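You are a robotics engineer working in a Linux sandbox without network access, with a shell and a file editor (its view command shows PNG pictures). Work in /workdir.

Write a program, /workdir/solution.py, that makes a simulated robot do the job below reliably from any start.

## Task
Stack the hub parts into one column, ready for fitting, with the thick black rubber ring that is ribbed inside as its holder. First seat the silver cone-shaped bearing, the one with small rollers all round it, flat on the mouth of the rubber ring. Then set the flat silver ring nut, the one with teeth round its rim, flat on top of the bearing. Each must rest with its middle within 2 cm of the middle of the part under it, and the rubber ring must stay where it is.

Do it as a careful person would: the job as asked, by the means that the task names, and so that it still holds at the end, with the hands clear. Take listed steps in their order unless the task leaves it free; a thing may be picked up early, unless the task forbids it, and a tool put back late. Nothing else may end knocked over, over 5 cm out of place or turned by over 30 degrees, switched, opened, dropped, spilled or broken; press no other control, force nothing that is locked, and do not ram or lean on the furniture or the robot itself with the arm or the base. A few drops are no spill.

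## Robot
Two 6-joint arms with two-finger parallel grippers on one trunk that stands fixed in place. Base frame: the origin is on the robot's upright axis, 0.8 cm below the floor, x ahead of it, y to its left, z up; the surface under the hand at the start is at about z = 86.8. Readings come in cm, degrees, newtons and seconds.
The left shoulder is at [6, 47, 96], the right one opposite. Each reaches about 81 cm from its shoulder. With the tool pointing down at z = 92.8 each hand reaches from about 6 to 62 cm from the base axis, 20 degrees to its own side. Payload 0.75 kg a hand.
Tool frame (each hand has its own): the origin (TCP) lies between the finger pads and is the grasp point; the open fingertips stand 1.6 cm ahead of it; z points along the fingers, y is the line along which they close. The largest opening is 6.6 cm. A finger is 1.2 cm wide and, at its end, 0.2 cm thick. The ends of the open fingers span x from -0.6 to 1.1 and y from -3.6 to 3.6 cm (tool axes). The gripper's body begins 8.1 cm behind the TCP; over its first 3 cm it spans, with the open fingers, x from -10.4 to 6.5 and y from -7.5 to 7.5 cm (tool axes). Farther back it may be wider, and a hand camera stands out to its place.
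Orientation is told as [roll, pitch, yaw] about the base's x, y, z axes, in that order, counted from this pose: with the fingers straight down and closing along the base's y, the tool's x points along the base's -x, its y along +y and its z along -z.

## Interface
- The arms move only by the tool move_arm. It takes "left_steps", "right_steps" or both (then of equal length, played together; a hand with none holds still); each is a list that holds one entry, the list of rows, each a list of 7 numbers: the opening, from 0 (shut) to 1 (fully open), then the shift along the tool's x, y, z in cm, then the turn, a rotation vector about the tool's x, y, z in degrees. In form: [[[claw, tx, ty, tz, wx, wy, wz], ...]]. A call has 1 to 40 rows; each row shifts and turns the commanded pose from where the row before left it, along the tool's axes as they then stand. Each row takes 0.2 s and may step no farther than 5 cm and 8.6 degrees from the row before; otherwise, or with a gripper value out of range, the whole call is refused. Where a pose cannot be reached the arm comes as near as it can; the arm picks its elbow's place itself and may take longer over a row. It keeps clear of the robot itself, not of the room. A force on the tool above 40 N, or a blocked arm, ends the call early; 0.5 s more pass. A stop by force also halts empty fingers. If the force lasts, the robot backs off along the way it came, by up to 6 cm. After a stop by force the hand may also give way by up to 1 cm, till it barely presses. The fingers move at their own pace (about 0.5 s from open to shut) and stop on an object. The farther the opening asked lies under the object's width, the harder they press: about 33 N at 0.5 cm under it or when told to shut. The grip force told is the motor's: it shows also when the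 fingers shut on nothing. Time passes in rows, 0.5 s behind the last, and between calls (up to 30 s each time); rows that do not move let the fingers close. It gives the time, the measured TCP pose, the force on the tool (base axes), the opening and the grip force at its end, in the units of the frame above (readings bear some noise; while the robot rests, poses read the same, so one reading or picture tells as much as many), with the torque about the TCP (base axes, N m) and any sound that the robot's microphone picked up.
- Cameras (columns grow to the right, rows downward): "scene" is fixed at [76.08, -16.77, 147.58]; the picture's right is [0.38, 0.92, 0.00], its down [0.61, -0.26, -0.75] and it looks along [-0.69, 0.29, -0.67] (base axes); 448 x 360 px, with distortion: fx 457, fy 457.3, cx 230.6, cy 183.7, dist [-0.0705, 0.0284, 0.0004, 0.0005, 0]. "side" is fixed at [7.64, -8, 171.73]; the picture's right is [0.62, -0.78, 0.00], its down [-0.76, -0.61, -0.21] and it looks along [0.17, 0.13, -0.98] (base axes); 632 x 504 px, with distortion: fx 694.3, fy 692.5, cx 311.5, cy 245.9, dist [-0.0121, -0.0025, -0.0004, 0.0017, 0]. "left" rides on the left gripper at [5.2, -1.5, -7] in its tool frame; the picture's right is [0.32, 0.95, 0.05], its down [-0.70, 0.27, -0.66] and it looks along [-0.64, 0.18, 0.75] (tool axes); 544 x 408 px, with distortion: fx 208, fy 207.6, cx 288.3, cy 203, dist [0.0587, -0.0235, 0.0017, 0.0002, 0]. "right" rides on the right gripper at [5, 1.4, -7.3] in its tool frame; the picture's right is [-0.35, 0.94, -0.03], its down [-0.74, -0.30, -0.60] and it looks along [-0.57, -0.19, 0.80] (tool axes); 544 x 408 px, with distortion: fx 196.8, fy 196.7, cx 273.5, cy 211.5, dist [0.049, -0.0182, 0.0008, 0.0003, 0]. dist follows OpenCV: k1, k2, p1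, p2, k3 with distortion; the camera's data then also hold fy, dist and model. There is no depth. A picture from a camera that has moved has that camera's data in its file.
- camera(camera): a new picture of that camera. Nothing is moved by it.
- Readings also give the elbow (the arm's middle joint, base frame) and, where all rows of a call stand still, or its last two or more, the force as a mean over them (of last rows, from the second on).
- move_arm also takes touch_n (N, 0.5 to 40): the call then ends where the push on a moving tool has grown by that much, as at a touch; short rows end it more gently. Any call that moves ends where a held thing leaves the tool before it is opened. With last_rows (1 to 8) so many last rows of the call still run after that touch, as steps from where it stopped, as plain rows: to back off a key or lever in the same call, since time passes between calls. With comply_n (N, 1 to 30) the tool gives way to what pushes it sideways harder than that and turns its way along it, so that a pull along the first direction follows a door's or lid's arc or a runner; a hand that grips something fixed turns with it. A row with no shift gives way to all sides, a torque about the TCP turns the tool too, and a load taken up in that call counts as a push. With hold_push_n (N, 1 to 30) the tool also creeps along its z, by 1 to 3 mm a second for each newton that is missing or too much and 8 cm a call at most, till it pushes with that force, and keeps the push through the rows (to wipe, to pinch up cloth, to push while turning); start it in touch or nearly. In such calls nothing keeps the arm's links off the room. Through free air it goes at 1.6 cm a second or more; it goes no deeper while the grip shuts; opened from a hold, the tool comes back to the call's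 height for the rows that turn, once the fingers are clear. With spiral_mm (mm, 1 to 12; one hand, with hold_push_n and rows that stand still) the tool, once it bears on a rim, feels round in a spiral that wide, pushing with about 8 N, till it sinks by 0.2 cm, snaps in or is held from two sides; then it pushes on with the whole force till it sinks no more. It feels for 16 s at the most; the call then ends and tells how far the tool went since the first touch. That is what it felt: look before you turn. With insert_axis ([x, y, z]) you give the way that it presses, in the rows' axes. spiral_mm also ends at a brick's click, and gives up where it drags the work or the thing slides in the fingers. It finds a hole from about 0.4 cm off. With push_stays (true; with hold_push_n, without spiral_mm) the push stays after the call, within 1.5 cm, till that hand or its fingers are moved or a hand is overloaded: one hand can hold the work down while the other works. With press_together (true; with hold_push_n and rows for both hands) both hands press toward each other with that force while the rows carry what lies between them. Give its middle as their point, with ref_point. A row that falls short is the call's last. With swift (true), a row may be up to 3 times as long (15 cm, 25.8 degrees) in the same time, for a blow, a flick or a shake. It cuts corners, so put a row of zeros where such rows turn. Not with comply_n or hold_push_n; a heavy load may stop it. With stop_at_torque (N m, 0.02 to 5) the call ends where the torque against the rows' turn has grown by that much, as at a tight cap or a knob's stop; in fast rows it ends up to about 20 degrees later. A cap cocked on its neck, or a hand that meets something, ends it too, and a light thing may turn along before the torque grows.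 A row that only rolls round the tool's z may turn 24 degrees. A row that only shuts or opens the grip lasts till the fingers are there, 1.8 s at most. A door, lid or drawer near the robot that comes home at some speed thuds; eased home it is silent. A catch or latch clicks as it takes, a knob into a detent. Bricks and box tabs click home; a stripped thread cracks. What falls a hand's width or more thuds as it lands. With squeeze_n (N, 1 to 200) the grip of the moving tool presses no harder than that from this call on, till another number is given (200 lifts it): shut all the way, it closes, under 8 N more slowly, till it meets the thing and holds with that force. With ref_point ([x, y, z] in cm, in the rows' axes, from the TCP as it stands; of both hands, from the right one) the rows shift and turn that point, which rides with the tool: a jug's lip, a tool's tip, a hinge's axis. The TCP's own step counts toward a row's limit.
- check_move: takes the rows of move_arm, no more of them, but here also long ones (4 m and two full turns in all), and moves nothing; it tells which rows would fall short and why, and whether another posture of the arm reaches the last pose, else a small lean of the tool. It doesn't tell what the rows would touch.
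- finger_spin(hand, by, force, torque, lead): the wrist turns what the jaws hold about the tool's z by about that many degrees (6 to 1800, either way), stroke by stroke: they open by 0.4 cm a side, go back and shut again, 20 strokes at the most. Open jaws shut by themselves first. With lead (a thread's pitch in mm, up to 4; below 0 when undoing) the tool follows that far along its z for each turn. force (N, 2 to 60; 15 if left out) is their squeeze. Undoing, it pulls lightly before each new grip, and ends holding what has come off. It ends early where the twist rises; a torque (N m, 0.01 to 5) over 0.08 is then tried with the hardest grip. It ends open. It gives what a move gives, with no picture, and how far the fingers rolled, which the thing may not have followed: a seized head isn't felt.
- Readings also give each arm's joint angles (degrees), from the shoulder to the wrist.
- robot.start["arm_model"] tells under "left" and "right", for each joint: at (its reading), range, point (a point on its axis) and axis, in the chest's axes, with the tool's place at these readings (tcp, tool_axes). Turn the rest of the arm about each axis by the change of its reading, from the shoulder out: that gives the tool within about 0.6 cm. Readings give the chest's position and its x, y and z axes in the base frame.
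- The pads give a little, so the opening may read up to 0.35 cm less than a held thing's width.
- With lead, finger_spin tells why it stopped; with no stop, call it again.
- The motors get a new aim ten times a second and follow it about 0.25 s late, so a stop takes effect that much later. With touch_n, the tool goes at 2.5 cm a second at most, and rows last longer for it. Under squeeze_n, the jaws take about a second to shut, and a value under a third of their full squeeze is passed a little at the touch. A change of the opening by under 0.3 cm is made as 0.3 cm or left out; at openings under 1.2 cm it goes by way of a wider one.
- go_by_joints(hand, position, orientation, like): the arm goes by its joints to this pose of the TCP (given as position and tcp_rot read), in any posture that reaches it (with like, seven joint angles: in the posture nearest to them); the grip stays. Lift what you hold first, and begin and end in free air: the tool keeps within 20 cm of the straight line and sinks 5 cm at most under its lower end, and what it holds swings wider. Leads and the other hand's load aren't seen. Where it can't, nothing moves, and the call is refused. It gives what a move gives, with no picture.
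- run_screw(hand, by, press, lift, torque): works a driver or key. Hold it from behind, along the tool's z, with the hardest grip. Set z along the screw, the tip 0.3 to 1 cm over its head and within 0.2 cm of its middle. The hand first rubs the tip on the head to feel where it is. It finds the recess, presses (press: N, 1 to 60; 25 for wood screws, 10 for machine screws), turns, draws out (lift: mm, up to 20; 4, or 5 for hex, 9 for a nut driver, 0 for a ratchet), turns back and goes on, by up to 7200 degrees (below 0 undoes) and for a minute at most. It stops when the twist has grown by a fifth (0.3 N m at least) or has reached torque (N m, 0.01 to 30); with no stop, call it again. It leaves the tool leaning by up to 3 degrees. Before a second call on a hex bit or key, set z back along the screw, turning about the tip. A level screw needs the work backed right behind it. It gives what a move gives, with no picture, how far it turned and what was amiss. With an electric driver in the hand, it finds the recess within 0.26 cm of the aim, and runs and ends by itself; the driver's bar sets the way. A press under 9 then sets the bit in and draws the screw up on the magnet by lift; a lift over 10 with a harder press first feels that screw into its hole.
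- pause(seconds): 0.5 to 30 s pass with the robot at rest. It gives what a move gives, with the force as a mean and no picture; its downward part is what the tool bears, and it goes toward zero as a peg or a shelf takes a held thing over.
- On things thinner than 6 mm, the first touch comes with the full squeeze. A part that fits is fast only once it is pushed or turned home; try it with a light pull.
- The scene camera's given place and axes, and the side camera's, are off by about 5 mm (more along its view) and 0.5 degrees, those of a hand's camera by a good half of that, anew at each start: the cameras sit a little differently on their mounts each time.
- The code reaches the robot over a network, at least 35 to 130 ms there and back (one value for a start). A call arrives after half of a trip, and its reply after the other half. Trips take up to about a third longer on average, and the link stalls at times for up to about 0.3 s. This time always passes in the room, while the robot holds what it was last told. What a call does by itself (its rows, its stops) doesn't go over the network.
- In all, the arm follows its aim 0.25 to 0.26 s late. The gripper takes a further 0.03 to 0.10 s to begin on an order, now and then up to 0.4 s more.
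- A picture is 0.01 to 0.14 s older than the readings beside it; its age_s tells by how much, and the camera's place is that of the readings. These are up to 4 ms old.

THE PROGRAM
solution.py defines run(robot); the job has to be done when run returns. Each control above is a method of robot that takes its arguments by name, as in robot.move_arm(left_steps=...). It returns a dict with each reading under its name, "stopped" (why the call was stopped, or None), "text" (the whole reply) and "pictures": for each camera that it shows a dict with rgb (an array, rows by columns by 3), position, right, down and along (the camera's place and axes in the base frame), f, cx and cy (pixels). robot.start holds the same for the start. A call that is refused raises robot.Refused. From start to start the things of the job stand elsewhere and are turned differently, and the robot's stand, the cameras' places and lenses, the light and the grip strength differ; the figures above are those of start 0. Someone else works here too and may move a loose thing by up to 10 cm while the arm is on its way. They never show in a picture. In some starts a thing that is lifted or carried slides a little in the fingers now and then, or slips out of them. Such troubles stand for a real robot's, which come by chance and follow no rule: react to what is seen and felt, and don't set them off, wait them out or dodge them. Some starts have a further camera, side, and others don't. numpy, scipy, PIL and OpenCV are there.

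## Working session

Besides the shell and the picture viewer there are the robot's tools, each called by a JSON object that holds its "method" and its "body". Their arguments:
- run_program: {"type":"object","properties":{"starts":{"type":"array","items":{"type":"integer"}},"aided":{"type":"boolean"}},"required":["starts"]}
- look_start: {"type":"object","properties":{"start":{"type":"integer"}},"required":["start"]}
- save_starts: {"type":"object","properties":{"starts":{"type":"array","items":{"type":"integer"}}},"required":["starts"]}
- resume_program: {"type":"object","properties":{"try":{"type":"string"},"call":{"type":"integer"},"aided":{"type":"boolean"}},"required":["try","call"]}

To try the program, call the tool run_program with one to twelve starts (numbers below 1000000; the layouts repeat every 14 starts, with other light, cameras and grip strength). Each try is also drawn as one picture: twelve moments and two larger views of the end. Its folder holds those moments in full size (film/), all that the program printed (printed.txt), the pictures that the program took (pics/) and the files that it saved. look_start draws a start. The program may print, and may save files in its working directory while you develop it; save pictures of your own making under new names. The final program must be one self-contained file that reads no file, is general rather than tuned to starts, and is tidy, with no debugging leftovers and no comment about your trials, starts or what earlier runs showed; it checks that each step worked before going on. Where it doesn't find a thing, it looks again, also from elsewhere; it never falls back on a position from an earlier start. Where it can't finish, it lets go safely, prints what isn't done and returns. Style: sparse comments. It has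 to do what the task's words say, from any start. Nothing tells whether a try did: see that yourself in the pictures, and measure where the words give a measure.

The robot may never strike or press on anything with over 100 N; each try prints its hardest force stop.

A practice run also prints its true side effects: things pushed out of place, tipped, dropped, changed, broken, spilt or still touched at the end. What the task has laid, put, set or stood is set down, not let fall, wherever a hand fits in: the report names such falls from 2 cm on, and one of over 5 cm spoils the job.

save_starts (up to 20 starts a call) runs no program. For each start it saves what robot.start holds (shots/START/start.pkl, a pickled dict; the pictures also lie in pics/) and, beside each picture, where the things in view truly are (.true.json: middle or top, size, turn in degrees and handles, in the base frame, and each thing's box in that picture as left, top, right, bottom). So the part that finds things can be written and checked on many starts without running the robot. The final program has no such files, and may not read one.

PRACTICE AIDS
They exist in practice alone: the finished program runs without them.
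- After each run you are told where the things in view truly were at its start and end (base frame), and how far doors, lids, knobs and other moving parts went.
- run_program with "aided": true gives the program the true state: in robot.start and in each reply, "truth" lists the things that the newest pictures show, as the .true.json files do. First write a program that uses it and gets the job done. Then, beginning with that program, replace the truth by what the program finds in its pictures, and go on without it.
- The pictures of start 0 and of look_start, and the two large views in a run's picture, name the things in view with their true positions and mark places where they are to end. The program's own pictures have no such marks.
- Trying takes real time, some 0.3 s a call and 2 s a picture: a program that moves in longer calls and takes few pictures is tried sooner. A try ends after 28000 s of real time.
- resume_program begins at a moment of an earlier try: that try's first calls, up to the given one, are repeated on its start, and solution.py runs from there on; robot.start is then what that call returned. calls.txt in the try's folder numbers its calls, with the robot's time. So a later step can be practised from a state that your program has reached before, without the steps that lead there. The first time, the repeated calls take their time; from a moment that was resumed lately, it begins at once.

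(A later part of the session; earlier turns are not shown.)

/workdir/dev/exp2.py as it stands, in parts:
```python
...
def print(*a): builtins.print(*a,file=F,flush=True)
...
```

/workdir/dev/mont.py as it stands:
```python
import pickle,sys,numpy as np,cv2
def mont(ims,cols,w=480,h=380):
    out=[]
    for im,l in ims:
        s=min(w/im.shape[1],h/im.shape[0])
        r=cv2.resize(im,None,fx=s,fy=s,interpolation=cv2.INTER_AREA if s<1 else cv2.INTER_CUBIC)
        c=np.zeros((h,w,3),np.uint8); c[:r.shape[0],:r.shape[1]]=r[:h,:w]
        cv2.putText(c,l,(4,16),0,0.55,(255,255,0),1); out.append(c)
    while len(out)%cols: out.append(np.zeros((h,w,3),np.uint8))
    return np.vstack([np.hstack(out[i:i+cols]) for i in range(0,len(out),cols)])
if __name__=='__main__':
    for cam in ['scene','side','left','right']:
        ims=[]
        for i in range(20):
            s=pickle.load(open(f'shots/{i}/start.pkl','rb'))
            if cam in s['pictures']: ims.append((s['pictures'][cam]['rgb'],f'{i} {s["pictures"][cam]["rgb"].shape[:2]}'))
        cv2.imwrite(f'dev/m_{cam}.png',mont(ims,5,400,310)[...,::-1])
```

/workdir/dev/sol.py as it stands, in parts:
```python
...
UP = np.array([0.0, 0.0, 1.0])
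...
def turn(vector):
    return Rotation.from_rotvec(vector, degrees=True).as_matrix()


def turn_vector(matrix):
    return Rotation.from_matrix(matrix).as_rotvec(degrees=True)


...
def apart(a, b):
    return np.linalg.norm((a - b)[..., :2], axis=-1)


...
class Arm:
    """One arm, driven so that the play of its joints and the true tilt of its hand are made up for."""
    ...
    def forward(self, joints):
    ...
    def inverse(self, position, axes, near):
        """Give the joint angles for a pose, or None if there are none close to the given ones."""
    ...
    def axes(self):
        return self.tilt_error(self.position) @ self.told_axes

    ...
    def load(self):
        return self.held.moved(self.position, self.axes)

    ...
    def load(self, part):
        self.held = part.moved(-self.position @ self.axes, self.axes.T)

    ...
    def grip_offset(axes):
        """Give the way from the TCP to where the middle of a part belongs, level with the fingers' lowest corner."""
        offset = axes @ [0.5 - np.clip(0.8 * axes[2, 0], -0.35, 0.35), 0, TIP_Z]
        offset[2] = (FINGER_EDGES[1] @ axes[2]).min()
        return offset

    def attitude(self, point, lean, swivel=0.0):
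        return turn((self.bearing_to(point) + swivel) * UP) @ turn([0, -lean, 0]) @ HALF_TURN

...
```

```bash
cd /workdir && cat src/a_vision.py
```

```text
"""Stack the taper bearing on the rubber ring, then the toothed ring nut on the bearing.

Lengths are in cm and angles in degrees, in the robot's base frame unless noted.
"""
from dataclasses import dataclass, field, replace
from itertools import islice

import cv2
import numpy as np
from scipy.ndimage import maximum_filter
from scipy.optimize import least_squares
from scipy.spatial.transform import Rotation

UP = np.array([0.0, 0.0, 1.0])
FLAT = np.array([1.0, 1.0, 0.0])
HALF_TURN = np.diag([-1.0, 1.0, -1.0])
# Kinds of edge: dark against the background, between two faces, bright against it, and either of these.
CONTOUR, CREASE, LIP, EITHER = range(4)
TIP_Z = 1.68
# A finger's outline as the hand camera sees it (tool axes, y counted from its pad).
FINGER_EDGES = np.array([
    [[1.505, 1.245, TIP_Z - 2.5], [0.98, 0.207, TIP_Z]],
    [[0.98, 0.0, TIP_Z], [0.015, 0.0, TIP_Z]],
    [[0.015, 0.0, TIP_Z], [-0.84, 0.225, TIP_Z - 2.5]],
])


def unit(v):
    return v / np.maximum(np.linalg.norm(v, axis=-1, keepdims=True), 1e-9)


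def turn(vector):
    return Rotation.from_rotvec(vector, degrees=True).as_matrix()


def turn_vector(matrix):
    return Rotation.from_matrix(matrix).as_rotvec(degrees=True)


def angle_between(a, b):
    return np.degrees(np.arccos(np.clip(unit(a) @ unit(b), -1, 1)))


def turn_onto(a, b):
    return turn(unit(np.cross(a, b)) * angle_between(a, b))


def apart(a, b):
    return np.linalg.norm((a - b)[..., :2], axis=-1)


def spokes(count, shift=0.0):
    angles = (np.arange(count) + shift) * 2 * np.pi / count
    return np.column_stack([np.cos(angles), np.sin(angles), np.zeros(count)])


@dataclass(frozen=True)
class Shape:
    """A turned part; its corners are (radius, height) pairs, from the wide face on."""
    name: str
    outer: tuple
    bore: tuple
    radius: float
    band: tuple = ()
    repeats: tuple = ()
    teeth: int = 0

    @property
    def height(self):
        return self.outer[-1][1]


RING = Shape("rubber ring", radius=3.55,
             outer=((3.48, 0.0), (3.48, 2.8)),
             bore=((2.05, 0.0), (2.0, 0.05), (2.0, 2.75), (2.05, 2.8)))
BEARING = Shape("bearing", radius=2.27, band=(2.1, 0.7), repeats=(18, 19),
                outer=((1.95, 0.0), (2.25, 0.175), (1.93, 1.335), (1.595, 1.48)),
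                bore=((1.27, 0.0), (1.21, 0.175), (1.23, 1.38), (1.295, 1.48)))
NUT = Shape("ring nut", radius=2.2, band=(2.1, 0.1), repeats=(16,), teeth=16,
            outer=((2.0, 0.02), (2.04, 0.26), (1.56, 1.13)),
            bore=((1.26, 0.0), (1.21, 0.1), (1.21, 1.03), (1.29, 1.13)))


@dataclass(eq=False)
class Part:
    shape: Shape
    face: np.ndarray
    axes: np.ndarray = field(default_factory=lambda: np.eye(3))
    score: float = 0.0

    @classmethod
    def lying(cls, shape, foot, flipped=False):
        if flipped:
            return cls(shape, foot + shape.height * UP, HALF_TURN)
        return cls(shape, np.array(foot, float))

    @property
    def flipped(self):
        return self.axes[2, 2] < 0

    @property
    def upward(self):
        return -self.axes[:, 2] if self.flipped else self.axes[:, 2]

    @property
    def middle(self):
        return self.face + self.axes[:, 2] * self.shape.height / 2

    @property
    def foot(self):
        return self.middle - self.upward * self.shape.height / 2

    @property
    def top(self):
        return self.middle + self.upward * self.shape.height / 2

    @property
    def tilt(self):
        return angle_between(self.upward, UP)

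    @property
    def grasp(self):
        """Give where the fingertips go for the pads to meet the wide rim."""
        return np.r_[self.face[:2], self.foot[2] - 0.5 * (self.tilt > 20)]

    def moved(self, shift, rotation=np.eye(3)):
        return replace(self, face=rotation @ self.face + shift, axes=rotation @ self.axes)

    def at_level(self, level, eye):
        """Give the part moved along the line of sight till its foot is at that level."""
        sight = self.top - eye
        return self.moved(sight * (level - self.foot[2]) / sight[2])

    def blocks(self, points, rays, margin):
        """Tell for each ray from its point whether it meets the part, grown by the margin."""
        start, way = (points - self.face) @ self.axes, rays @ self.axes
        radii, heights = np.transpose(self.shape.outer)
        levels = np.linspace(0, self.shape.height, 9)
        along = (levels - start[:, 2:]) / np.where(abs(way[:, 2:]) < 1e-6, 1e-6, way[:, 2:])
        off_axis = np.linalg.norm(start[:, None, :2] + along[..., None] * way[:, None, :2], axis=2)
        ahead = along > -1e-6
        past_bore = ahead & (off_axis > self.shape.bore[-1][0] - margin)
        within = ahead & (off_axis < np.interp(levels, heights, radii) + margin)
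        return past_bore.any(1) & within.any(1)

    def outline(self, eye, count, with_bore):
        """Give the edge points in sight, the way to their bright side, and the kind of each edge."""
        shape, local_eye = self.shape, (eye - self.face) @ self.axes
        narrow_end = local_eye[2] > 0
        steps = np.diff(shape.outer, axis=0)
        faces = np.vstack([[0, -1], unit(steps[:, ::-1] * [1, -1]), [0, 1]])
        edges = []

        def circle(radius, height, ways):
            points = radius * ways + height * UP
            rays = unit(local_eye - points)
            return points, np.column_stack([(rays * ways).sum(1), rays[:, 2]])

        for i, corner in enumerate(shape.outer):
            is_top = i == len(shape.outer) - 1
            ways = spokes(shape.teeth, 0.5) if shape.teeth and not is_top else spokes(count)
            points, sight = circle(*corner, ways)
            below, above = sight @ faces[i], sight @ faces[i + 1]
            if shape is RING:
                # At a grazing angle the rubber's wall mirrors the bench, and the dark patch ends at its top.
                edges.append((points, ways, CONTOUR, (sight[:, 0] < 0.3) == is_top))
            elif is_top if narrow_end else i == 0:
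                edges.append((points, -ways, CREASE, np.minimum(below, above) > 0.15))
                if shape.teeth and not narrow_end:
                    edges.append((points, ways, CONTOUR, above < 0))
            elif narrow_end or not shape.teeth:
                edges.append((points, ways, CONTOUR, (below > 0) != (above > 0)))
        if with_bore:
            ways = spokes(count)
            throat, mouth = shape.bore[1::2] if narrow_end else shape.bore[2::-2]
            points, sight = circle(*throat, ways)
            edges.append((points, -ways, CONTOUR, sight[:, 0] < -0.03))
            if shape is not RING:
                points, sight = circle(*mouth, ways)
                edges.append((points, ways, CREASE, sight[:, 0] < -0.08))
                edges.append((points, ways, LIP if narrow_end else EITHER, sight[:, 0] >= -0.08))
        if shape.teeth:
            ways = spokes(shape.teeth)
            points, sight = circle(shape.radius, 0.0, ways)
            points[:, 2] = shape.outer[1][1] * (sight[:, 0] < 0) * narrow_end
            edges.append((points, ways, CONTOUR, narrow_end | (sight[:, 0] < 0)))
            edges.append((points, -ways, EITHER, ~narrow_end & (sight[:, 0] > 0)))

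        points = np.vstack([e[0][e[3]] for e in edges]) @ self.axes.T + self.face
        bright = np.vstack([e[1][e[3]] for e in edges]) @ self.axes.T
        kinds = np.concatenate([np.full(e[3].sum(), e[2]) for e in edges])
        seen = ~self.blocks(points, eye - points, -0.03)
        return points[seen], bright[seen], kinds[seen]


class View:
    """An undistorted grey picture with its camera's place."""

    def __init__(self, picture):
        self.eye = np.array(picture["position"], float)
        u, _, v = np.linalg.svd([picture["right"], picture["down"], picture["along"]])
        self.axes = (u @ v).T
        self.focus = np.array([picture["f"], picture.get("fy", picture["f"])])
        self.centre = np.array([picture["cx"], picture["cy"]])
        lens = np.array([[self.focus[0], 0, self.centre[0]], [0, self.focus[1], self.centre[1]], [0, 0, 1]])
        grey = np.asarray(picture["rgb"], np.float32).mean(2)
        maps = cv2.initUndistortRectifyMap(lens, np.array(picture.get("dist", np.zeros(5)), float), None, lens,
                                           grey.shape[::-1], cv2.CV_32FC1)
        grey = cv2.remap(grey, *maps, cv2.INTER_CUBIC, borderMode=cv2.BORDER_REPLICATE)
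        self.grey = np.maximum(cv2.GaussianBlur(grey, (0, 0), 0.6), 0) + 5
        self.clear = cv2.remap(np.ones(grey.shape, np.uint8), *maps, cv2.INTER_NEAREST)

    def project(self, points):
        local = (points - self.eye) @ self.axes
        return local[..., :2] / np.maximum(local[..., 2:], 0.1) * self.focus + self.centre

    def scale(self, point):
        return self.focus[0] / max((point - self.eye) @ self.axes[:, 2], 3.0)

    def read(self, pixels):
        return cv2.remap(self.grey, pixels.astype(np.float32), None, cv2.INTER_LINEAR,
                         borderMode=cv2.BORDER_REPLICATE)

    def shows(self, pixels):
        return cv2.remap(self.clear, pixels.astype(np.float32), None, cv2.INTER_NEAREST) > 0

    def edges(self, points, tangents, bright, reach, signed=True):
        """Seek edges across the given ones; give their pixels, normals, offsets and strengths."""
        pixels = self.project(points)
        normals = unit(self.project(points + 0.01 * tangents) - pixels)[:, ::-1] * [-1, 1]
        normals *= np.sign(((self.project(points + 0.01 * bright) - pixels) * normals).sum(1, keepdims=True))
        across = np.arange(-np.ceil(reach) - 1, np.ceil(reach) + 1.01, 0.5)
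        profile = self.read(pixels[:, None] + across[:, None] * normals[:, None])
        slope, across = profile[:, 2:] - profile[:, :-2], across[1:-1]
        slope = np.where(np.reshape(signed, (-1, 1)), slope, abs(slope))
        steepest = 1 + np.argmax((slope * np.exp(-0.5 * (across / reach) ** 2))[:, 1:-1], axis=1)
        before, peak, after = (slope[np.arange(len(points)), steepest + k] for k in (-1, 0, 1))
        bend = np.minimum(before - 2 * peak + after, -1e-6)
        offsets = across[steepest] + np.clip(0.25 * (before - after) / bend, -0.5, 0.5)
        return pixels + offsets[:, None] * normals, normals, offsets, peak / profile.max(1)


def visible_outline(view, part, others, count, with_bore=True):
    """Give the part's edge points that show among the other parts, and for which the bright side is sure."""
    points, bright, kinds = part.outline(view.eye, count, with_bore)
    hidden, backed = np.zeros((2, len(points)), bool)
    rays = unit(view.eye - points)
    for other in others:
        if other.middle[2] > part.middle[2] - 0.5 or apart(other.middle, part.middle) > other.shape.radius:
            hidden |= other.blocks(points, rays, 0.25)
        backed |= other.blocks(points, -rays, 0.1)
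    seen = ~hidden & (backed | (kinds != LIP))
    sure = np.where(kinds == CONTOUR, ~backed, kinds != EITHER)
    return points[seen], bright[seen], kinds[seen] == CONTOUR, sure[seen]


def contrast(view, part, shifts, others=(), width=0.25, count=24):
    """Rate how well the picture matches the part's outline at each of the shifts."""
    points, bright, contour, sure = visible_outline(view, part, others, count)
    if len(points) < 8:
        return np.zeros(len(shifts))
    step = bright * np.where(contour | part.flipped, width, min(width, 0.15))[:, None]
    light, dark = (view.project(points + side * step + shifts[:, None]) for side in (1, -1))
    match = np.tanh(np.log(view.read(light) / view.read(dark)) / (0.7 if part.shape is RING else 0.2))
    worth = np.where((contour != part.flipped) | (width < 0.2), 1.0, 0.3)
    weights = view.shows(light) * view.shows(dark) * worth
    total = (np.where(sure, match, 0.7 * abs(match)) * weights).sum(1)
    return total / np.maximum(weights.sum(1), 0.65 * worth.sum() + 1)


def spread(reach, step):
    return step * np.arange(-round(reach / step), round(reach / step) + 1)


def grid(*spans):
    return np.stack(np.meshgrid(*spans, indexing="ij"), axis=-1)


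def search(view, part, span, others=(), rise=0.0, count=1):
    """Give the part shifted to where it matches best: level within the span, and along its line of sight."""
    sight = (view.eye - part.middle) / max(view.eye[2] - part.middle[2], 3.0)

    def ranked(guess, reach, lift, step, width):
        offsets = grid(spread(reach, step), spread(reach, step), spread(lift, 2 * step)).reshape(-1, 3)
        shifts = offsets * FLAT + offsets[:, 2:] * sight
        order = np.argsort(-contrast(view, guess, shifts, others, width, 36))
        while len(order):
            yield guess.moved(shifts[order[0]])
            order = order[apart(offsets[order], offsets[order[0]]) > 0.5]

    return [next(ranked(rough, 0.3, min(rise, 0.3), 0.07, 0.12))
            for rough in islice(ranked(part, span, rise, 0.2, 0.25), count)]


def ripple(view, part, repeats):
    """Give the complex depth of the pattern that repeats so often round the part's near side."""
    ways = spokes(240)
    radius, height = part.shape.band
    points = (radius * ways + height * UP) @ part.axes.T + part.face
    pixels = view.project(points)[None]
    facing = (ways @ part.axes.T * unit(view.eye - points)).sum(1)
    # Seen from the wide face, teeth show light on the near side and dark on the far one.
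    weights = np.clip(0.15 - facing, -0.4, 0.4) if part.flipped and part.shape.teeth else np.clip(facing + 0.3, 0, 0.4)
    weights *= view.shows(pixels)[0]
    shade = np.log(view.read(pixels)[0])
    shade -= np.mean([np.roll(shade, k) for k in range(-7, 8)], axis=0)
    return 2 * (weights * shade) @ (ways[:, 0] + 1j * ways[:, 1]) ** repeats / (abs(weights).sum() + 1e-6)


def fit(view, part, others=(), rise=1.0, tilt=0.01):
    """Fit the part to the picture's edges; rise and tilt tell how far its height and lie are in doubt."""
    first, scale = part, view.scale(part.middle)
    for width in (0.25, 0.18, 0.12, 0.1, 0.08, 0.15):
        if part.shape.teeth:
            phase = np.angle(-ripple(view, part, part.shape.teeth), deg=True)
            part = replace(part, axes=part.axes @ turn(phase / part.shape.teeth * UP))
        points, bright, _, sure = visible_outline(view, part, others, 48, with_bore=part.shape is not RING)
        seen = view.shows(view.project(points)[None])[0] if len(points) else np.zeros(0, bool)
        if seen.sum() < 14:
            return replace(first, score=0.0)
        points, bright = points[seen], bright[seen]
        pixels, normals, offsets, strengths = view.edges(
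            points, np.cross(part.upward, bright), bright, max(1.2, width * scale), sure[seen])
        if width == 0.15:
            hits = (abs(offsets) < max(0.6, 0.07 * scale)) * np.clip(strengths / 0.05, 0, 1)
            return replace(part, score=hits.sum() / max(len(hits), 0.6 * len(seen)))
        weights = np.clip(strengths / 0.1, 0, 1) / 0.3

        def misfit(x):
            rotation = turn([x[3], x[4], 0])
            shifted = (points - part.face) @ rotation.T + part.face + x[:3]
            gaps = ((view.project(shifted) - pixels) * normals).sum(1) * weights
            leaning = np.degrees(rotation @ part.upward - first.upward)[:2] / tilt
            return np.r_[gaps / (1 + gaps ** 2 / 4) ** 0.3, leaning, (part.face[2] + x[2] - first.face[2]) / rise]

        x = least_squares(misfit, np.zeros(5), method="lm", max_nfev=60).x
        part = replace(part, face=part.face + x[:3], axes=turn([x[3], x[4], 0]) @ part.axes)


def best(parts):
    return max(parts, key=lambda part: part.score)


def locate(view, part, span, others=(), rise=0.6):
    """Find the part within the span of where it is thought to be; only a cone seen from its narrow end tells its lie."""
    tilt = 0.01 if part.shape is RING or part.flipped else 3.0
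    guesses = [part] + search(view, part, span, others, rise, 3)
    return best(fit(view, guess, others, max(rise, 0.01), tilt) for guess in guesses)


def locate_leaning(view, shape, centre, poses, others, edgewise=True):
    """Find a part that leans toward the centre from any side, in one of the poses (tilt, distance, height)."""
    shifts = grid(spread(0.4, 0.2), spread(0.4, 0.2), [0.0]).reshape(-1, 3)
    guesses = []
    for way in spokes(36):
        for tilt, distance, height in poses:
            axes = turn((tilt if tilt < 90 else -tilt) * np.cross(UP, way))
            guess = Part(shape, centre + distance * way + height * UP - axes[:, 2] * shape.height / 2, axes)
            if edgewise or abs(angle_between(view.eye - guess.middle, guess.upward) - 90) > 20:
                ratings = contrast(view, guess, shifts, others)
                guesses.append(replace(guess.moved(shifts[np.argmax(ratings)]), score=ratings.max()))
    guesses.sort(key=lambda guess: -guess.score)
    part = best(fit(view, guess, others, 0.3, 10.0) for guess in guesses[:10])
    plain = part.score + contrast(view, part, np.zeros((1, 3)), others)[0] > 1.2
    return part if plain and part.tilt > 20 else None


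def bare_share(view, centres, radii):
    """Give the share of the circles round each centre that looks like bare, light bench."""
    offsets = np.vstack([radius * spokes(36) for radius in radii])
    pixels = view.project(centres[:, None] + offsets)
    shade = view.read(pixels)
    bench = np.maximum(np.percentile(shade, 75, axis=1, keepdims=True), 0.6 * np.percentile(view.grey, 92))
    return ((shade > 0.78 * bench) & view.shows(pixels)).mean(1)


def scan(view, shape, level, flipped=False):
    """Give the likeliest places of such a part on the bench, each with its score."""
    step, tile = 0.4, 15
    places = grid(np.arange(16, 70, step), np.arange(-54, 54, step), [level])[:, :, 0]
    scores = np.zeros(places.shape[:2])
    for i in range(0, scores.shape[0], tile):
        for j in range(0, scores.shape[1], tile):
            block = places[i:i + tile, j:j + tile]
            if view.shows(view.project(block)).any():
                middle = block.mean((0, 1))
                rating = contrast(view, Part.lying(shape, middle, flipped), block.reshape(-1, 3) - middle, width=0.3)
                scores[i:i + tile, j:j + tile] = rating.reshape(block.shape[:2])
    peaks = (scores == maximum_filter(scores, 9)) & (scores > 0.3)
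    if not peaks.any():
        return []
    places = places[peaks]
    bare = bare_share(view, places, shape.radius + shape.height + np.array([0.0, 1.5]))
    sightings = []
    for i in np.argsort(-scores[peaks] - bare)[:4]:
        part, = search(view, Part.lying(shape, places[i], flipped), 0.4)
        match = fit(view, part).score + contrast(view, part, np.zeros((1, 3)))[0]
        sightings.append(replace(part, score=0.4 * match + 0.2 * bare[i]))
    return sightings


def marks(view, part):
    """Give how plainly the rollers or teeth that tell this kind of part show."""
    return np.linalg.norm([ripple(view, part, repeats) for repeats in part.shape.repeats])


def finger_edges(opening):
    edges = FINGER_EDGES + [0, opening / 2, 0]
    return np.array([edges, edges * [1, -1, 1]])


def camera_error(view, opening):
    """Find from the fingers how far a hand camera, given in tool axes, sits off its place; also rate the match."""
    ends = finger_edges(opening).reshape(-1, 2, 3)
    spans = ends[:, 1] - ends[:, 0]
    points = (ends[:, :1] + np.linspace(0.15, 0.85, 8)[:, None] * spans[:, None]).reshape(-1, 3)
    tangents = np.repeat(unit(spans), 8, axis=0)
    bright = unit(np.cross(points - view.eye, tangents)) * np.sign(points[:, 1:2])
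    side = np.arange(-0.6, 0.61, 0.12)
    shifts = grid(side, side, side).reshape(-1, 1, 3)
    light, dark = (view.read(view.project(points + gap * bright + shifts)) for gap in (0.12, -0.12))
    shift = shifts[np.argmax(np.tanh(np.log(light / dark)).mean(1) - 0.05 * (shifts ** 2).sum((1, 2))), 0]
    for reach in (4, 2, 1.5):
        pixels, normals, offsets, strengths = view.edges(points + shift, tangents, bright, reach)
        strong = strengths > 0.15
        shift = least_squares(lambda x: np.r_[((view.project(points + x) - pixels) * normals).sum(1) * strong, x],
                              shift, loss="cauchy", f_scale=0.5).x
    return -shift, np.mean(strong & (abs(offsets) < 0.7))
```

```bash
cd /workdir && cat src/z_debug.py build.sh dev/sabotage.py dev/r.sh dev/s.sh dev/ed.py dev/exp1.py dev/resume_model.py; ls; ls runs 2>/dev/null | tail -20
```

```text
import pickle as _pickle, traceback as _tb
np.set_printoptions(precision=2, suppress=True, linewidth=200)
_F = open('out.txt', 'w')
_NAMES = {'ribbed rubber ring': RING, 'taper roller bearing': BEARING, 'toothed ring nut': NUT}
_T, _N, _LAST = {}, [0], [None]


def _fmt(x):
    if isinstance(x, Part):
        s = f'<{x.shape.name} {x.foot} tilt {np.degrees(x.upward[:2]).round(1)} sc {x.score:.2f}'
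        if x.shape in _T:
            s += f' d {(x.middle - _T[x.shape]["centre"]).round(2)} t{_T[x.shape]["tilt"]}'
        return s + '>'
    return str(x)


def note(*a):
    print(_N[0], ' '.join(' '.join(map(_fmt, a)).split()).replace('[ ', '['), file=_F, flush=True)


class _Spy:
    def __init__(s, r):
        s.r, s.start, s.Refused = r, r.start, r.Refused

    def __getattr__(s, n):
        def call(**k):
            q = getattr(s.r, n)(**k)
            _N[0] += 1
            if n == 'camera':
                _LAST[0] = q['pictures'][k['camera']]
                _T.update({_NAMES[t['name']]: t for t in q.get('truth', []) if t['name'] in _NAMES})
                if k['camera'] in ('scene', 'side'):
                    pic = dict(q['pictures'][k['camera']]); pic['rgb'] = cv2.imencode('.png', np.asarray(pic['rgb'], np.uint8))[1]
                    _LOG.append(dict(n=_N[0], tags=[k['camera']], arm=k['camera'], pic=pic, truth={k.name: v for k, v in _T.items()}))
            else:
                f = max(np.linalg.norm(q[h + '_wrist_force']) for h in ('left', 'right'))
                extra = [l for l in q['text'].split('\n') if 'sound' in l or 'heard' in l]
                if f > 30 or q['stopped'] or extra:
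                    note('!!', round(f, 1), q['stopped'], extra)
            return q
        return call


_run = run
_LOG = []
_look = Arm.look


def _logged_look(arm):
    import sys
    view = _look(arm)
    picture = _LAST[0]
    f, tags = sys._getframe(1), []
    while f and len(tags) < 3:
        tags.append(f.f_code.co_name); f = f.f_back
    pic = dict(picture); pic['rgb'] = cv2.imencode('.png', np.asarray(picture['rgb'], np.uint8))[1]
    job = _JOB[0]
    _LOG.append(dict(n=_N[0], tags=tags, arm=arm.name, pic=pic, eye=view.eye, vaxes=view.axes, clear=cv2.imencode('.png', view.clear)[1],
                     p=arm.position, R=arm.axes, opening=arm.opening, holding=bool(arm.held), held=arm.held and (arm.held.shape.name, arm.load.face, arm.load.axes),
                     truth={k.name: v for k, v in _T.items()}, stack=[(q.shape.name, q.face, q.axes) for q in job.stack]))
    return view


Arm.look = _logged_look
_JOB = []
_init = Job.__init__


def _logged_init(job, robot):
    _JOB.append(job)
    _init(job, robot)


Job.__init__ = _logged_init


def run(robot):
    try:
        _run(_Spy(robot))
    except Exception:
        note(_tb.format_exc())
        raise
    finally:
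        _pickle.dump(_LOG[:160], open('log.pkl', 'wb'))
#!/bin/bash
# build.sh dev [extra] | final
cd /workdir
if [ "$1" = final ]; then cat src/a_vision.py src/b_arm.py src/c_job.py | grep -v '# DBG$' > solution.py
else cat src/a_vision.py src/b_arm.py src/c_job.py src/z_debug.py $2 > solution.py; fi
cat src/a_vision.py src/b_arm.py src/c_job.py | grep -v '# DBG$' > dev/sol.py
python3 -m py_compile solution.py && wc -l solution.py


_carry = Job.carry
_DROPS = {BEARING: 1, NUT: 1}
_RANGE = {BEARING: (1.5, 5.0), NUT: (1.3, 4.5)}
_RNG = []


def _bad_carry(self, arm, goal, lean, swivel=0.0):
    shape = arm.held.shape
    if not _RNG:
        _RNG.append(np.random.default_rng(int(self.robot.start['pictures']['left']['f'] * 10)))
    if self.stack and apart(goal, self.stack[-1].top) < 0.1 and _DROPS[shape]:
        _DROPS[shape] -= 1
        r = _RNG[0].uniform(*_RANGE[shape])
        _carry(self, arm, goal + r * unit((arm.tips - goal) * FLAT), lean)
        arm.grip(5.5)
        self.robot.camera(camera='side')
        c = np.array(_T[shape]['centre']) - _T[RING]['centre']
        note('DROP', shape.name, round(r, 1), 'r %.1f h %.1f' % (np.hypot(*c[:2]), c[2] + 1.4), _T[shape]['tilt'])
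        arm.grip(0.0)
    _carry(self, arm, goal, lean, swivel)


Job.carry = _bad_carry
Job.MOST_STEPS = 10
#!/bin/bash
# compact recovery log of the newest batch
n=${1:-$(ls runs | tail -1 | cut -c1-3)}
for d in runs/${n}_*; do echo "== $d"; grep -E 'DROP|STRAY|END|PICK|ASIDE|LAYOVER|LAID|before|dragged|SETBACK|stopped|Error|SHIFT' $d/out.txt | sed -E 's/INSPECT.*STRAY/STRAY/; s/<(rubber ring|ring nut|bearing) [^>]* (t[0-9]+)>/\2/; s/before (t[0-9]+).*/b \1/; s/([0-9]\.[0-9])[0-9]+/\1/g; s/SETBACK the/SB/; s/ring nut/nut/; s/left the fingers/lost/' | cut -c1-70 | paste -sd'|' | cut -c1-${W:-1100}; done
#!/bin/bash
# short log
for d in "$@"; do echo "== $d"; grep -E "${P:-PICK|touched|gripped|in hand| ring <|SET|set at|over|!!|INSPECT|Error|ASIDE|END|SWEEP}" $d/out.txt | sed -E 's/<(rubber ring|ring nut|bearing) \[[^]]*\]/</; s/ skew.*//; s/ tilt \[ *-?0\. +-?0\.\]//' | cut -c1-${W:-130} | head -${N:-60}; done
class Ed:
    def __init__(s,p): s.p=p; s.s=open(p).read()
    def sub(s,a,b):
        assert s.s.count(a)==1,(s.s.count(a),a)
        s.s=s.s.replace(a,b); open(s.p,'w').write(s.s)
    def between(s,a,b,new):
        i=s.s.index(a); j=s.s.index(b,i); s.s=s.s[:i]+new+s.s[j:]; open(s.p,'w').write(s.s)
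V,A,J=(Ed('/workdir/src/'+n+'.py') for n in ('a_vision','b_arm','c_job'))


def _run(robot):
    job = Job(robot)
    arm = job.arms[1]
    job.level = 85.42
    arm.claw = 0.0
    arm.load, arm.held_width = Part.lying(NUT, arm.tips - 0.1 * UP, True), arm.opening
    spot = np.array([42.0, -18.0, job.level])
    LEAN, SW, SQ = 48, 45, 3
    def st(tag):
        robot.camera(camera='scene')
        note(tag, 'tilt', _T[NUT]['tilt'], 'nut', np.array(_T[NUT]['centre']) - spot, 'tips', arm.tips - spot, 'F', arm.push, 'open', arm.opening, arm.joints[3:])
    axes = arm.attitude(spot, LEAN, SW)
    out = unit(axes[:, 2] * FLAT)
    arm.rise(job.level + 6)
    arm.go(spot + 4 * out + 8 * UP, axes); st('EXP a')
    s = np.sign(SW)
    arm.go(arm.tips, axes @ turn(90 * s * UP)); st('EXP b')
    axes = axes @ turn(180 * UP)
    arm.go(arm.tips, axes); st('EXP c')
    t = arm.aim(spot, axes)
    arm.go(t + 4 * out + 1.2 * UP, axes); st('EXP d')
    arm.grip(0.0, SQ)
    for k in range(1, 12):
        axes = arm.attitude(spot, LEAN - 1.5 * max(k - 4, 0), SW) @ turn(180 * UP)
        arm.go(t + (4 - 1.2 * k) * out + (1.2 - 0.3 * k) * UP, axes, pace=0.4, free=False); st('EXP %d' % k)
    arm.let_go(); st('EXP end')


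_MODEL = {'left': {'at': [35.81, 8.47, 0.0, 83.01, -0.09, 89.22, 35.71], 'range': [[-175.0, 175.0], [-104.0, 70.0], [0.0, 0.0], [2.0, 178.0], [-175.0, 175.0], [-105.0, 126.0], [-175.0, 175.0]], 'point': [[6.0, 47.0, -4.8], [6.0, 47.0, 0.0], [6.0, 47.0, 0.0], [14.36, 40.97, 28.8], [30.57, 29.27, 28.28], [38.68, 23.42, 28.03], [38.59, 23.51, 17.55]], 'axis': [[0.0, 0.0, -1.0], [0.585, 0.811, 0.0], [0.0, 0.0, 0.0], [0.585, 0.811, 0.0], [-0.8107, 0.5848, 0.0257], [0.5851, 0.811, 0.0015], [0.0089, -0.0082, 0.9999]], 'slides': [False, False, False, False, False, False, False], 'tcp': [38.51, 23.59, 8.05], 'tool_axes': [[-1.0, 0.0009, 0.0081], [0.0009, 1.0, 0.0082], [-0.0081, 0.0082, -0.9999]]}, 'right': {'at': [53.19, 23.47, 0.0, 61.28, -0.04, 96.18, 53.26], 'range': [[-175.0, 175.0], [-104.0, 70.0], [0.0, 0.0], [2.0, 178.0], [-175.0, 175.0], [-105.0, 126.0], [-175.0, 175.0]], 'point': [[6.0, -47.0, -4.81], [6.0, -47.0, 0.0], [6.0, -47.0, 0.0], [16.43, -33.06, 25.15], [28.37, -17.11, 26.97], [34.33, -9.14, 27.89], [34.24, -9.28, 17.41]], 'axis': [[0.0, 0.0, 1.0], [-0.8006, 0.5992, 0.0], [0.0, 0.0, 0.0], [-0.8006, 0.5992, 0.0], [0.5967, 0.7973, 0.0914], [-0.8006, 0.5992, -0.0006], [-0.0093, -0.0134, -0.9999]], 'slides': [False, False, False, False, False, False, False], 'tcp': [34.16, -9.41, 7.92], 'tool_axes': [[-1.0, 0.0021, 0.0084], [0.002, 0.9999, -0.0135], [-0.0085, -0.0134, -0.9999]]}}
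_run2 = run
def run(robot):
    if 'arm_model' not in robot.start:
        r = robot.pause(seconds=0.5)
        pics = {}
        for c in ('scene', 'side', 'left', 'right'):
            try: pics.update(robot.camera(camera=c)['pictures'])
            except robot.Refused: pass
        robot.start = {**r, 'arm_model': _MODEL, 'pictures': pics}
    _run2(robot)
__pycache__
build.sh
dev
pics
runs
shots
solution.py
src
src_v1
start0
017_start41
017_start42
017_start43
017_start44
017_start45
018_start16
018_start31
018_start33
018_start34
018_start35
018_start36
019_start34
019_start35
020_start35
021_start35
022_start35
023_start16
023_start33
023_start34
023_start35
```

```bash
cd /workdir && sed -n '/def go/,/def grip/p' src_v1/b_arm.py; dev/r.sh 023; grep -n -A14 LAYOVER runs/023_start35/out.txt | cut -c1-200 | head -40
```

```text
    def go(self, tips, axes, pace=2.0, free=True):
        """Take the fingertips straight to a point; in free air, learn the joints' play from where they end."""
        start, spin = self.position, turn_vector(axes @ self.axes.T)
        shift = self.within_reach(tips, axes) - self.grip_offset(axes) - start
        count = int(max(np.linalg.norm(shift) / pace, np.linalg.norm(spin) / 6)) + 1
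        before = goal = rest = self.joints
        poses = []
        for share in np.arange(1, count + 1) / count:
            position = start + share * shift
            goal = self.inverse(position, self.tilt_error(position).T @ turn(share * spin) @ self.axes, goal)
            if goal is None or abs(goal - np.clip(goal, *self.limits)).max() > 2:
                raise Setback(f"the {self.name} arm cannot go there")
            if free:
                self.heading = np.where(abs(goal - rest) > self.LEAST_TURN, np.sign(goal - rest), self.heading)
            rest = np.where((goal - rest) * self.heading > 0, goal, rest)
            poses.append(self.forward(goal + self.lead())[:2])
        self.send(poses + poses[-1:])
        if np.linalg.norm(self.position - start - shift) > 3:
            raise Setback(f"the {self.name} arm fell short")
        if free:
            far = abs(goal - before) > 6
            own_side = self.heading[:, None] == [-1, 1]
            self.play += 0.7 * ((goal - self.joints) * (rest == goal))[:, None] * np.maximum(own_side, 0.7 * far[:, None])
        note(' go', self.name[0], self.tips, 'err', (self.position - start - shift) @ turn(self.bearing_to(start) * UP), 'dq', goal - self.joints, ''.join('-0+'[int(h) + 1] for h in self.heading), self.push, self.opening)  # DBG

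    def grip(self, width):
== runs/023_start16
8 PICK left t0 4 0|35 DROP bearing 2.2 r 2.1 h 3.5 0|36 SB bearing lost|40 STRAY t0|40 PICK left t0 7 0|81 PICK right t0 17 0|109 DROP nut 2.1 r 11.4 h 0.5 180|110 SB nut lost|123 PICK right t180 35 0|143 LAYOVER [50. -14. 86.7] 48 178.0|148 b t121|150 SB right arm fell short|151 SB right arm fell short|153 LAYOVER [34. -12. 86.7] 48 178.0|154 !! 10.9 stopped in row 8 (right hand): the held thing left the too|154 SB nut lost|168 PICK right t0 19 60|235 SETBACK nothing bears the nut|237 ASIDE [44. -8. 86.7] 21.3|252 LAID 2 0|264 PICK right t0 19 -60|270 SB nut is no longer where it was|281 PICK right t0 19 0|328 END 3 ([0.0, -0.2, 2.1], 2) ([0.3, 0.3, 1.3], 2)
== runs/023_start33
7 PICK left t0 0 0|33 DROP bearing 3.6 r 4.4 h 2.3 64|34 SB bearing lost|38 STRAY t64|38 PICK left t64 0 -70|54 LAYOVER [38. 26. 85.1] 48 -178.0|59 SB left arm fell short|60 SB left arm fell short|62 LAYOVER [50. 14. 85.1] 48 -178.0|63 !! 9.2 stopped in row 20 (left hand): the force on the tool passed |63 SETBACK stopped in row 20 (left hand): the force on the tool passed|65 LAYOVER [52. 20. 85.1] 48 -178.0|71 b t64|73 SB left arm fell short|74 SB left arm fell short|76 LAYOVER [34. 24. 85.1] 48 -178.0|77 SB left arm fell short|79 LAYOVER [36. 26. 85.1] 48 -178.0|80 SB left arm fell short|82 LAYOVER [36. 26. 85.1] 48 -178.0|83 SB left arm fell short|85 LAYOVER [36. 26. 85.1] 48 -178.0|86 SB left arm fell short|88 LAYOVER [36. 26. 85.1] 48 -178.0|91 LAYOVER [36. 26. 85.1] 48 -178.0|94 LAYOVER [36. 26. 85.1] 48 -178.0|97 END 1 ([9.7, 1.7, 17.1], 78) ([-11.9, -16.5, -18.0], 0)
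== runs/023_start34
7 PICK left t0 0 0|33 DROP bearing 2.5 r 2.7 h 3.6 0|34 SB bearing lost|39 STRAY t0|39 PICK left t0 0 -60|77 PICK left t0 9 0|103 DROP nut 3.1 r 8.6 h 3.9 1|104 SB nut lost|117 PICK left t1 35 -20|138 LAYOVER [38. 34. 86.5] 48 -178.0|143 b t126|145 SB left arm fell short|146 SB left arm fell short|148 LAYOVER [46. 30. 86.5] 48 -178.0|149 !! 6.5 stopped in row 20 (left hand): the force on the tool passed|149 SETBACK stopped in row 20 (left hand): the force on the tool passe|151 LAYOVER [36. 34. 86.5] 48 -178.0|157 b t125|159 SB left arm fell short|160 SB left arm fell short|162 LAYOVER [42. 32. 86.5] 48 -178.0|163 SB left arm fell short|165 LAYOVER [32. 34. 86.5] 48 -178.0|166 SB left arm fell short|168 LAYOVER [48. 24. 86.5] 48 -178.0|173 END 2 ([0.2, 0.0, 2.2], 2) ([-0.6, 14.6, 2.5], 127)
== runs/023_start35
12 PICK left t0 2 0|39 DROP bearing 3.5 r 7.8 h 0.7 180|40 SB bearing lost|59 PICK left t180 35 0|80 LAYOVER [52. -10. 85.4] 48 -178.0|86 b t115|88 SB left arm fell short|89 SB left arm fell short|91 LAYOVER [52. -10. 85.4] 48 -178.0|92 SB left arm fell short|94 LAYOVER [52. -10. 85.4] 48 -178.0|95 SB left arm fell short|97 LAYOVER [52. -10. 85.4] 48 -178.0|98 SB left arm fell short|100 LAYOVER [52. -10. 85.4] 48 -178.0|101 SB left arm fell short|103 LAYOVER [52. -10. 85.4] 48 -178.0|104 SB left arm fell short|106 LAYOVER [52. -10. 85.4] 48 -178.0|107 SB left arm fell short|109 LAYOVER [52. -10. 85.4] 48 -178.0|110 SB left arm fell short|112 LAYOVER [52. -10. 85.4] 48 -178.0|115 LAYOVER [52. -10. 85.4] 48 -178.0|118 LAYOVER [52. -10. 85.4] 48 -178.0|121 END 1 ([-0.2, -16.9, 4.1], 180) ([4.6, -13.8, -5.0], 0)
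100:80 LAYOVER [52. -10. 85.42] 48 -178.0
101-81 go l [34.78 7.42 89.3 ] err [-0.12 -0.01 -0.12] dq [-0.02 0.09 -0.45 0.03 0.47 -0.04] 0--0+0 -10.2 4.44
102-82 go l [34.78 7.41 89.84] err [0.01 -0.01 -0.02] dq [-0.01 -0.04 0. 0.01 0.04 -0.02] 0--0+0 -9.8 4.44
103-83 go l [41.12 -7.49 89.66] err [0.03 0.01 -0.2 ] dq [0.04 -0.37 0.34 -0.08 -0.19 0.07] -+-++- -3.3 4.41
104-84 go l [43.68 -10.23 89.92] err [-0.73 -0.35 0.02] dq [-0.12 -0.49 0.79 0.57 -0.05 0.04] -+-+-- -0.9 4.41
105-85 go l [42.58 -10.8 86.97] err [-1.11 -1.62 -0.91] dq [-1.96 -0.25 -2.6 2.94 2.7 -0.08] -+-++- -1.0 4.41
106-86 before <bearing [43.3 -11.12 87.18] tilt [-30.3 42.2] sc 0.93 d [0.31 -0.08 0.09] t115> [49.61 51.17 53.45 38.47 46.26 -174.92]
107-88 SETBACK the left arm fell short
108-89 SETBACK the left arm fell short
109:91 LAYOVER [52. -10. 85.42] 48 -178.0
110-92 SETBACK the left arm fell short
111:94 LAYOVER [52. -10. 85.42] 48 -178.0
112-95 SETBACK the left arm fell short
113:97 LAYOVER [52. -10. 85.42] 48 -178.0
114-98 SETBACK the left arm fell short
115:100 LAYOVER [52. -10. 85.42] 48 -178.0
116-101 SETBACK the left arm fell short
117:103 LAYOVER [52. -10. 85.42] 48 -178.0
118-104 SETBACK the left arm fell short
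119:106 LAYOVER [52. -10. 85.42] 48 -178.0
120-107 SETBACK the left arm fell short
121:109 LAYOVER [52. -10. 85.42] 48 -178.0
122-110 SETBACK the left arm fell short
123:112 LAYOVER [52. -10. 85.42] 48 -178.0
124:115 LAYOVER [52. -10. 85.42] 48 -178.0
125:118 LAYOVER [52. -10. 85.42] 48 -178.0
126-121 END 1 ([-0.2, -16.9, 4.1], 180) ([4.6, -13.8, -5.0], 0)
```

```bash
cd /workdir && grep EXP runs/022_start35/out.txt | cut -c1-170; cat > dev/kin.py <<'E'
import pickle,sys,numpy as np
sys.path.insert(0,'dev')
from sol import *
np.set_printoptions(precision=1,suppress=True,linewidth=200)
class R:
    start=pickle.load(open('shots/0/start.pkl','rb'))
def track(arm,q,tips,axes):
    p0,a0,_=arm.forward(q); p1=tips-arm.grip_offset(axes); sp=turn_vector(axes@a0.T)
    for s in np.linspace(0,1,41)[1:]:
        q=arm.inverse(p0+s*(p1-p0),turn(s*sp)@a0,q)
        if q is None: return None
    return q
if __name__=='__main__':
  for name in ('left','right'):
    arm=Arm(R,name); side=-np.sign(arm.shoulder[1])
    for spot in ([30,26],[38,26],[42,18],[50,14],[40,0],[52,-10],[32,34]):
        spot=np.array([spot[0],-side*spot[1],86.5])
        out=[]
        for sw in (0,20,45,70):
            q=track(arm,arm.joints,spot+2*UP,arm.attitude(spot,30,sw*side))
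            q=q if q is None else track(arm,q,spot+2*UP,arm.attitude(spot,48,sw*side))
            out.append(q if q is None else q[2:])
        print(name,spot,round(apart(spot,arm.shoulder)),*out)
E
python3 dev/kin.py
```

```text
3 EXP a tilt 166 nut [0.4 4.2 9.48] tips [0.51 4.22 8.83] F -4.0 open 4.23 [59.95 47.4 -95.54]
5 EXP b tilt 123 nut [0.5 4.1 10.18] tips [0.58 4.38 9.97] F -3.4 open 4.23 [59.02 47.94 -4.7 ]
7 EXP c tilt 97 nut [0.4 4.4 10.58] tips [0.47 4.47 10.16] F -3.6 open 4.23 [57.26 48.37 86.99]
9 EXP d tilt 97 nut [0.1 3.7 3.98] tips [0.19 3.75 3.58] F 5.3 open 4.17 [68.52 43.45 70.96]
12 EXP 1 tilt 97 nut [0.2 2.2 3.08] tips [0.33 2.24 2.65] F 5.7 open 4.23 [69.07 43.7 68.7 ]
14 EXP 2 tilt 100 nut [0. 0.9 2.28] tips [0.13 1.01 2.02] F 2.7 open 4.2 [69.61 44.29 66.57]
16 EXP 3 tilt 93 nut [-0.1 -0.1 2.08] tips [0.03 -0.04 1.64] F 0.2 open 4.2 [70.22 45.37 64.44]
18 EXP 4 tilt 65 nut [-0.2 -1.4 2.08] tips [-0.06 -1.26 1.2 ] F -0.9 open 4.2 [70.45 46.22 62.74]
20 EXP 5 tilt 26 nut [-0.7 -3. 1.38] tips [-0.53 -2.5 0.33] F -5.3 open 4.2 [68.35 46.43 62.88]
22 EXP 6 tilt 23 nut [-0.7 -3.9 1.28] tips [-0.58 -3.36 0.22] F -4.0 open 4.2 [66.69 46.67 63.02]
24 EXP 7 tilt 23 nut [-0.8 -5. 1.28] tips [-0.69 -4.47 0.2 ] F -1.5 open 4.2 [64.5 46.9 63.46]
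26 EXP 8 tilt 23 nut [-0.8 -6. 1.28] tips [-0.67 -5.51 0.19] F -0.1 open 4.2 [62.13 47.32 64.17]
28 EXP 9 tilt 22 nut [-0.9 -7. 1.28] tips [-0.77 -6.54 0.17] F 2.0 open 4.2 [60.05 47.49 64.79]
30 EXP 10 tilt 22 nut [-1. -8. 1.28] tips [-0.89 -7.51 0.16] F 6.2 open 4.2 [58.12 47.51 65.1 ]
32 EXP 11 tilt 22 nut [-1.1 -9.1 1.28] tips [-0.97 -8.6 0.14] F 6.3 open 4.2 [55.94 47.67 65.6 ]
37 EXP end tilt 0 nut [-1. -9.1 0.48] tips [-0.92 -8.18 2.77] F -9.6 open 6.61 [54.41 51.02 69.58]
left [30.  26.  86.5] 32 [156.4  -0.   -7.1  -0. ] [ 153.3   92.1   26.6 -119.2] [ 142.8   68.9   49.4 -124.4] [ 129.    53.2   66.5 -131. ]
left [38.  26.  86.5] 38 [144.5  -0.   -7.1  -0. ] [ 141.5   93.9   23.6 -117.5] [ 130.9   69.6   46.8 -119. ] [ 116.2   54.1   66.2 -124.8]
left [42.  18.  86.5] 46 [128.2  -0.   -3.2  -0. ] [ 125.2   85.6   21.5 -106.1] [ 114.2   66.4   45.8 -109.9] [  97.7   53.3   67.9 -116.2]
left [50.  14.  86.5] 55 [108.    0.    4.1  -0.1] [104.7  67.1  21.8 -84.8] [ 92.3  59.6  47.5 -97.2] [  71.6   50.9   72.8 -104.5]
left [40.   0.  86.5] 58 [100.3   0.    7.3  -0.1] [ 96.9  59.8  22.9 -76.5] [ 83.5  56.7  48.9 -92.2] [ 59.7  49.8  75.7 -99.5]
left [ 52.  -10.   86.5] 73 None None None None
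left [32.  34.  86.5] 29 [161.4  -0.   -5.5  -0. ] [ 158.1   88.2   28.6 -117.5] [ 147.6   67.4   51.4 -126.2] [ 134.2   52.2   67.1 -133.5]
right [ 30.  -26.   86.5] 32 [156.5   0.   -7.1  -0.1] [ 153.3   92.2   26.6 -119.3] [ 142.8   68.9   49.4 -124.4] [ 129.1   53.2   66.5 -131. ]
right [ 38.  -26.   86.5] 38 [144.5   0.   -7.1  -0.1] [ 141.5   94.    23.7 -117.6] [ 131.    69.6   46.8 -119. ] [ 116.3   54.1   66.2 -124.9]
right [ 42.  -18.   86.5] 46 [128.2   0.   -3.2  -0. ] [ 125.2   85.7   21.5 -106.2] [ 114.2   66.5   45.8 -109.9] [  97.8   53.3   67.9 -116.2]
right [ 50.  -14.   86.5] 55 [108.   -0.    4.1  -0. ] [104.8  67.2  21.8 -84.9] [ 92.4  59.7  47.5 -97.2] [  71.7   50.9   72.8 -104.6]
right [40.  -0.  86.5] 58 [100.3   0.    7.3  -0. ] [ 96.9  59.9  22.9 -76.6] [ 83.6  56.8  48.9 -92.3] [ 59.8  49.8  75.7 -99.6]
right [52.  10.  86.5] 73 None None None None
right [ 32.  -34.   86.5] 29 [161.4   0.1  -5.5  -0.1] [ 158.1   88.3   28.6 -117.5] [ 147.6   67.4   51.4 -126.2] [ 134.2   52.2   67.1 -133.6]
```

```bash
cd /workdir && cat dev/lp.py | head -40; ls runs/023_start35/pics | grep -E 'scene|side' | head; python3 - <<'E'
from PIL import Image
import glob
f=sorted(glob.glob('/workdir/runs/023_start35/pics/*side.png'))
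g=sorted(glob.glob('/workdir/runs/023_start35/pics/*scene.png'))
print(f[:4],g[:4])
ims=[Image.open(x).convert('RGB') for x in (f[2] if len(f)>2 else f[-1],g[1])]
W=sum(i.width for i in ims);H=max(i.height for i in ims)
o=Image.new('RGB',(W,H));x=0
for i in ims:o.paste(i,(x,0));x+=i.width
o.save('/workdir/dev/p.png')
E
```

```text
import sys,pickle,cv2,numpy as np
sys.path.insert(0,'/workdir/dev')
from mont import mont
import sol
from sol import *
def load(d):
    L=pickle.load(open(d+'/log.pkl','rb'))
    for e in L:
        e['dir']=d
        e['pic']['rgb']=cv2.imdecode(e['pic']['rgb'],1)
    return L
def view(e):
    v=View(e['pic'])
    if 'eye' not in e: return v
    v.eye,v.axes=e['eye'],e['vaxes']; v.clear=cv2.imdecode(e['clear'],0); return v
def crop(e,centre,half=5.0,size=320,parts=()):
    v=view(e); c=v.project(centre); s=v.scale(centre)*half
    k=size/(2*s)
    M=np.array([[k,0,size/2-k*c[0]],[0,k,size/2-k*c[1]]])
    g=cv2.warpAffine(v.grey,M,(size,size),flags=cv2.INTER_CUBIC)
    im=np.dstack([np.clip(255*(np.maximum(g,0)/260)**0.7,0,255).astype(np.uint8)]*3)
    for i,p in enumerate(parts):
        pts=visible_outline(v,p,[q for q in parts if q is not p],48)[0]
        for q in v.project(pts)@M[:,:2].T+M[:,2]:
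            cv2.circle(im,(int(q[0]*8),int(q[1]*8)),8,[(0,255,0),(0,0,255),(255,128,0)][i%3],-1,shift=3)
    return im
if __name__=='__main__':
    ims=[]
    for a in sys.argv[1:]:
        d,ns=a.split(':'); L=load(d)
        for e in L:
            if str(e['n']) in ns.split(',') or e['tags'][0] in ns.split(','):
                c=e['stack'][0][1]+3.5*UP if e['stack'] else e['p']
                if e['tags'][0] in('pick','follow'): c=e['p']-1.5*UP
                ims.append((crop(e,c),f"{d[-7:]} {e['n']} {e['tags'][0]}"))
    cv2.imwrite('/workdir/dev/p.png',mont(ims,min(len(ims),5),320,320))
000_scene.json
000_scene.png
000_side.json
000_side.png
004_scene.json
004_scene.png
005_side.json
005_side.png
045_side.json
045_side.png
['/workdir/runs/023_start35/pics/000_side.png', '/workdir/runs/023_start35/pics/005_side.png', '/workdir/runs/023_start35/pics/045_side.png', '/workdir/runs/023_start35/pics/061_side.png'] ['/workdir/runs/023_start35/pics/000_scene.png', '/workdir/runs/023_start35/pics/004_scene.png', '/workdir/runs/023_start35/pics/060_scene.png', '/workdir/runs/023_start35/pics/102_scene.png']
```

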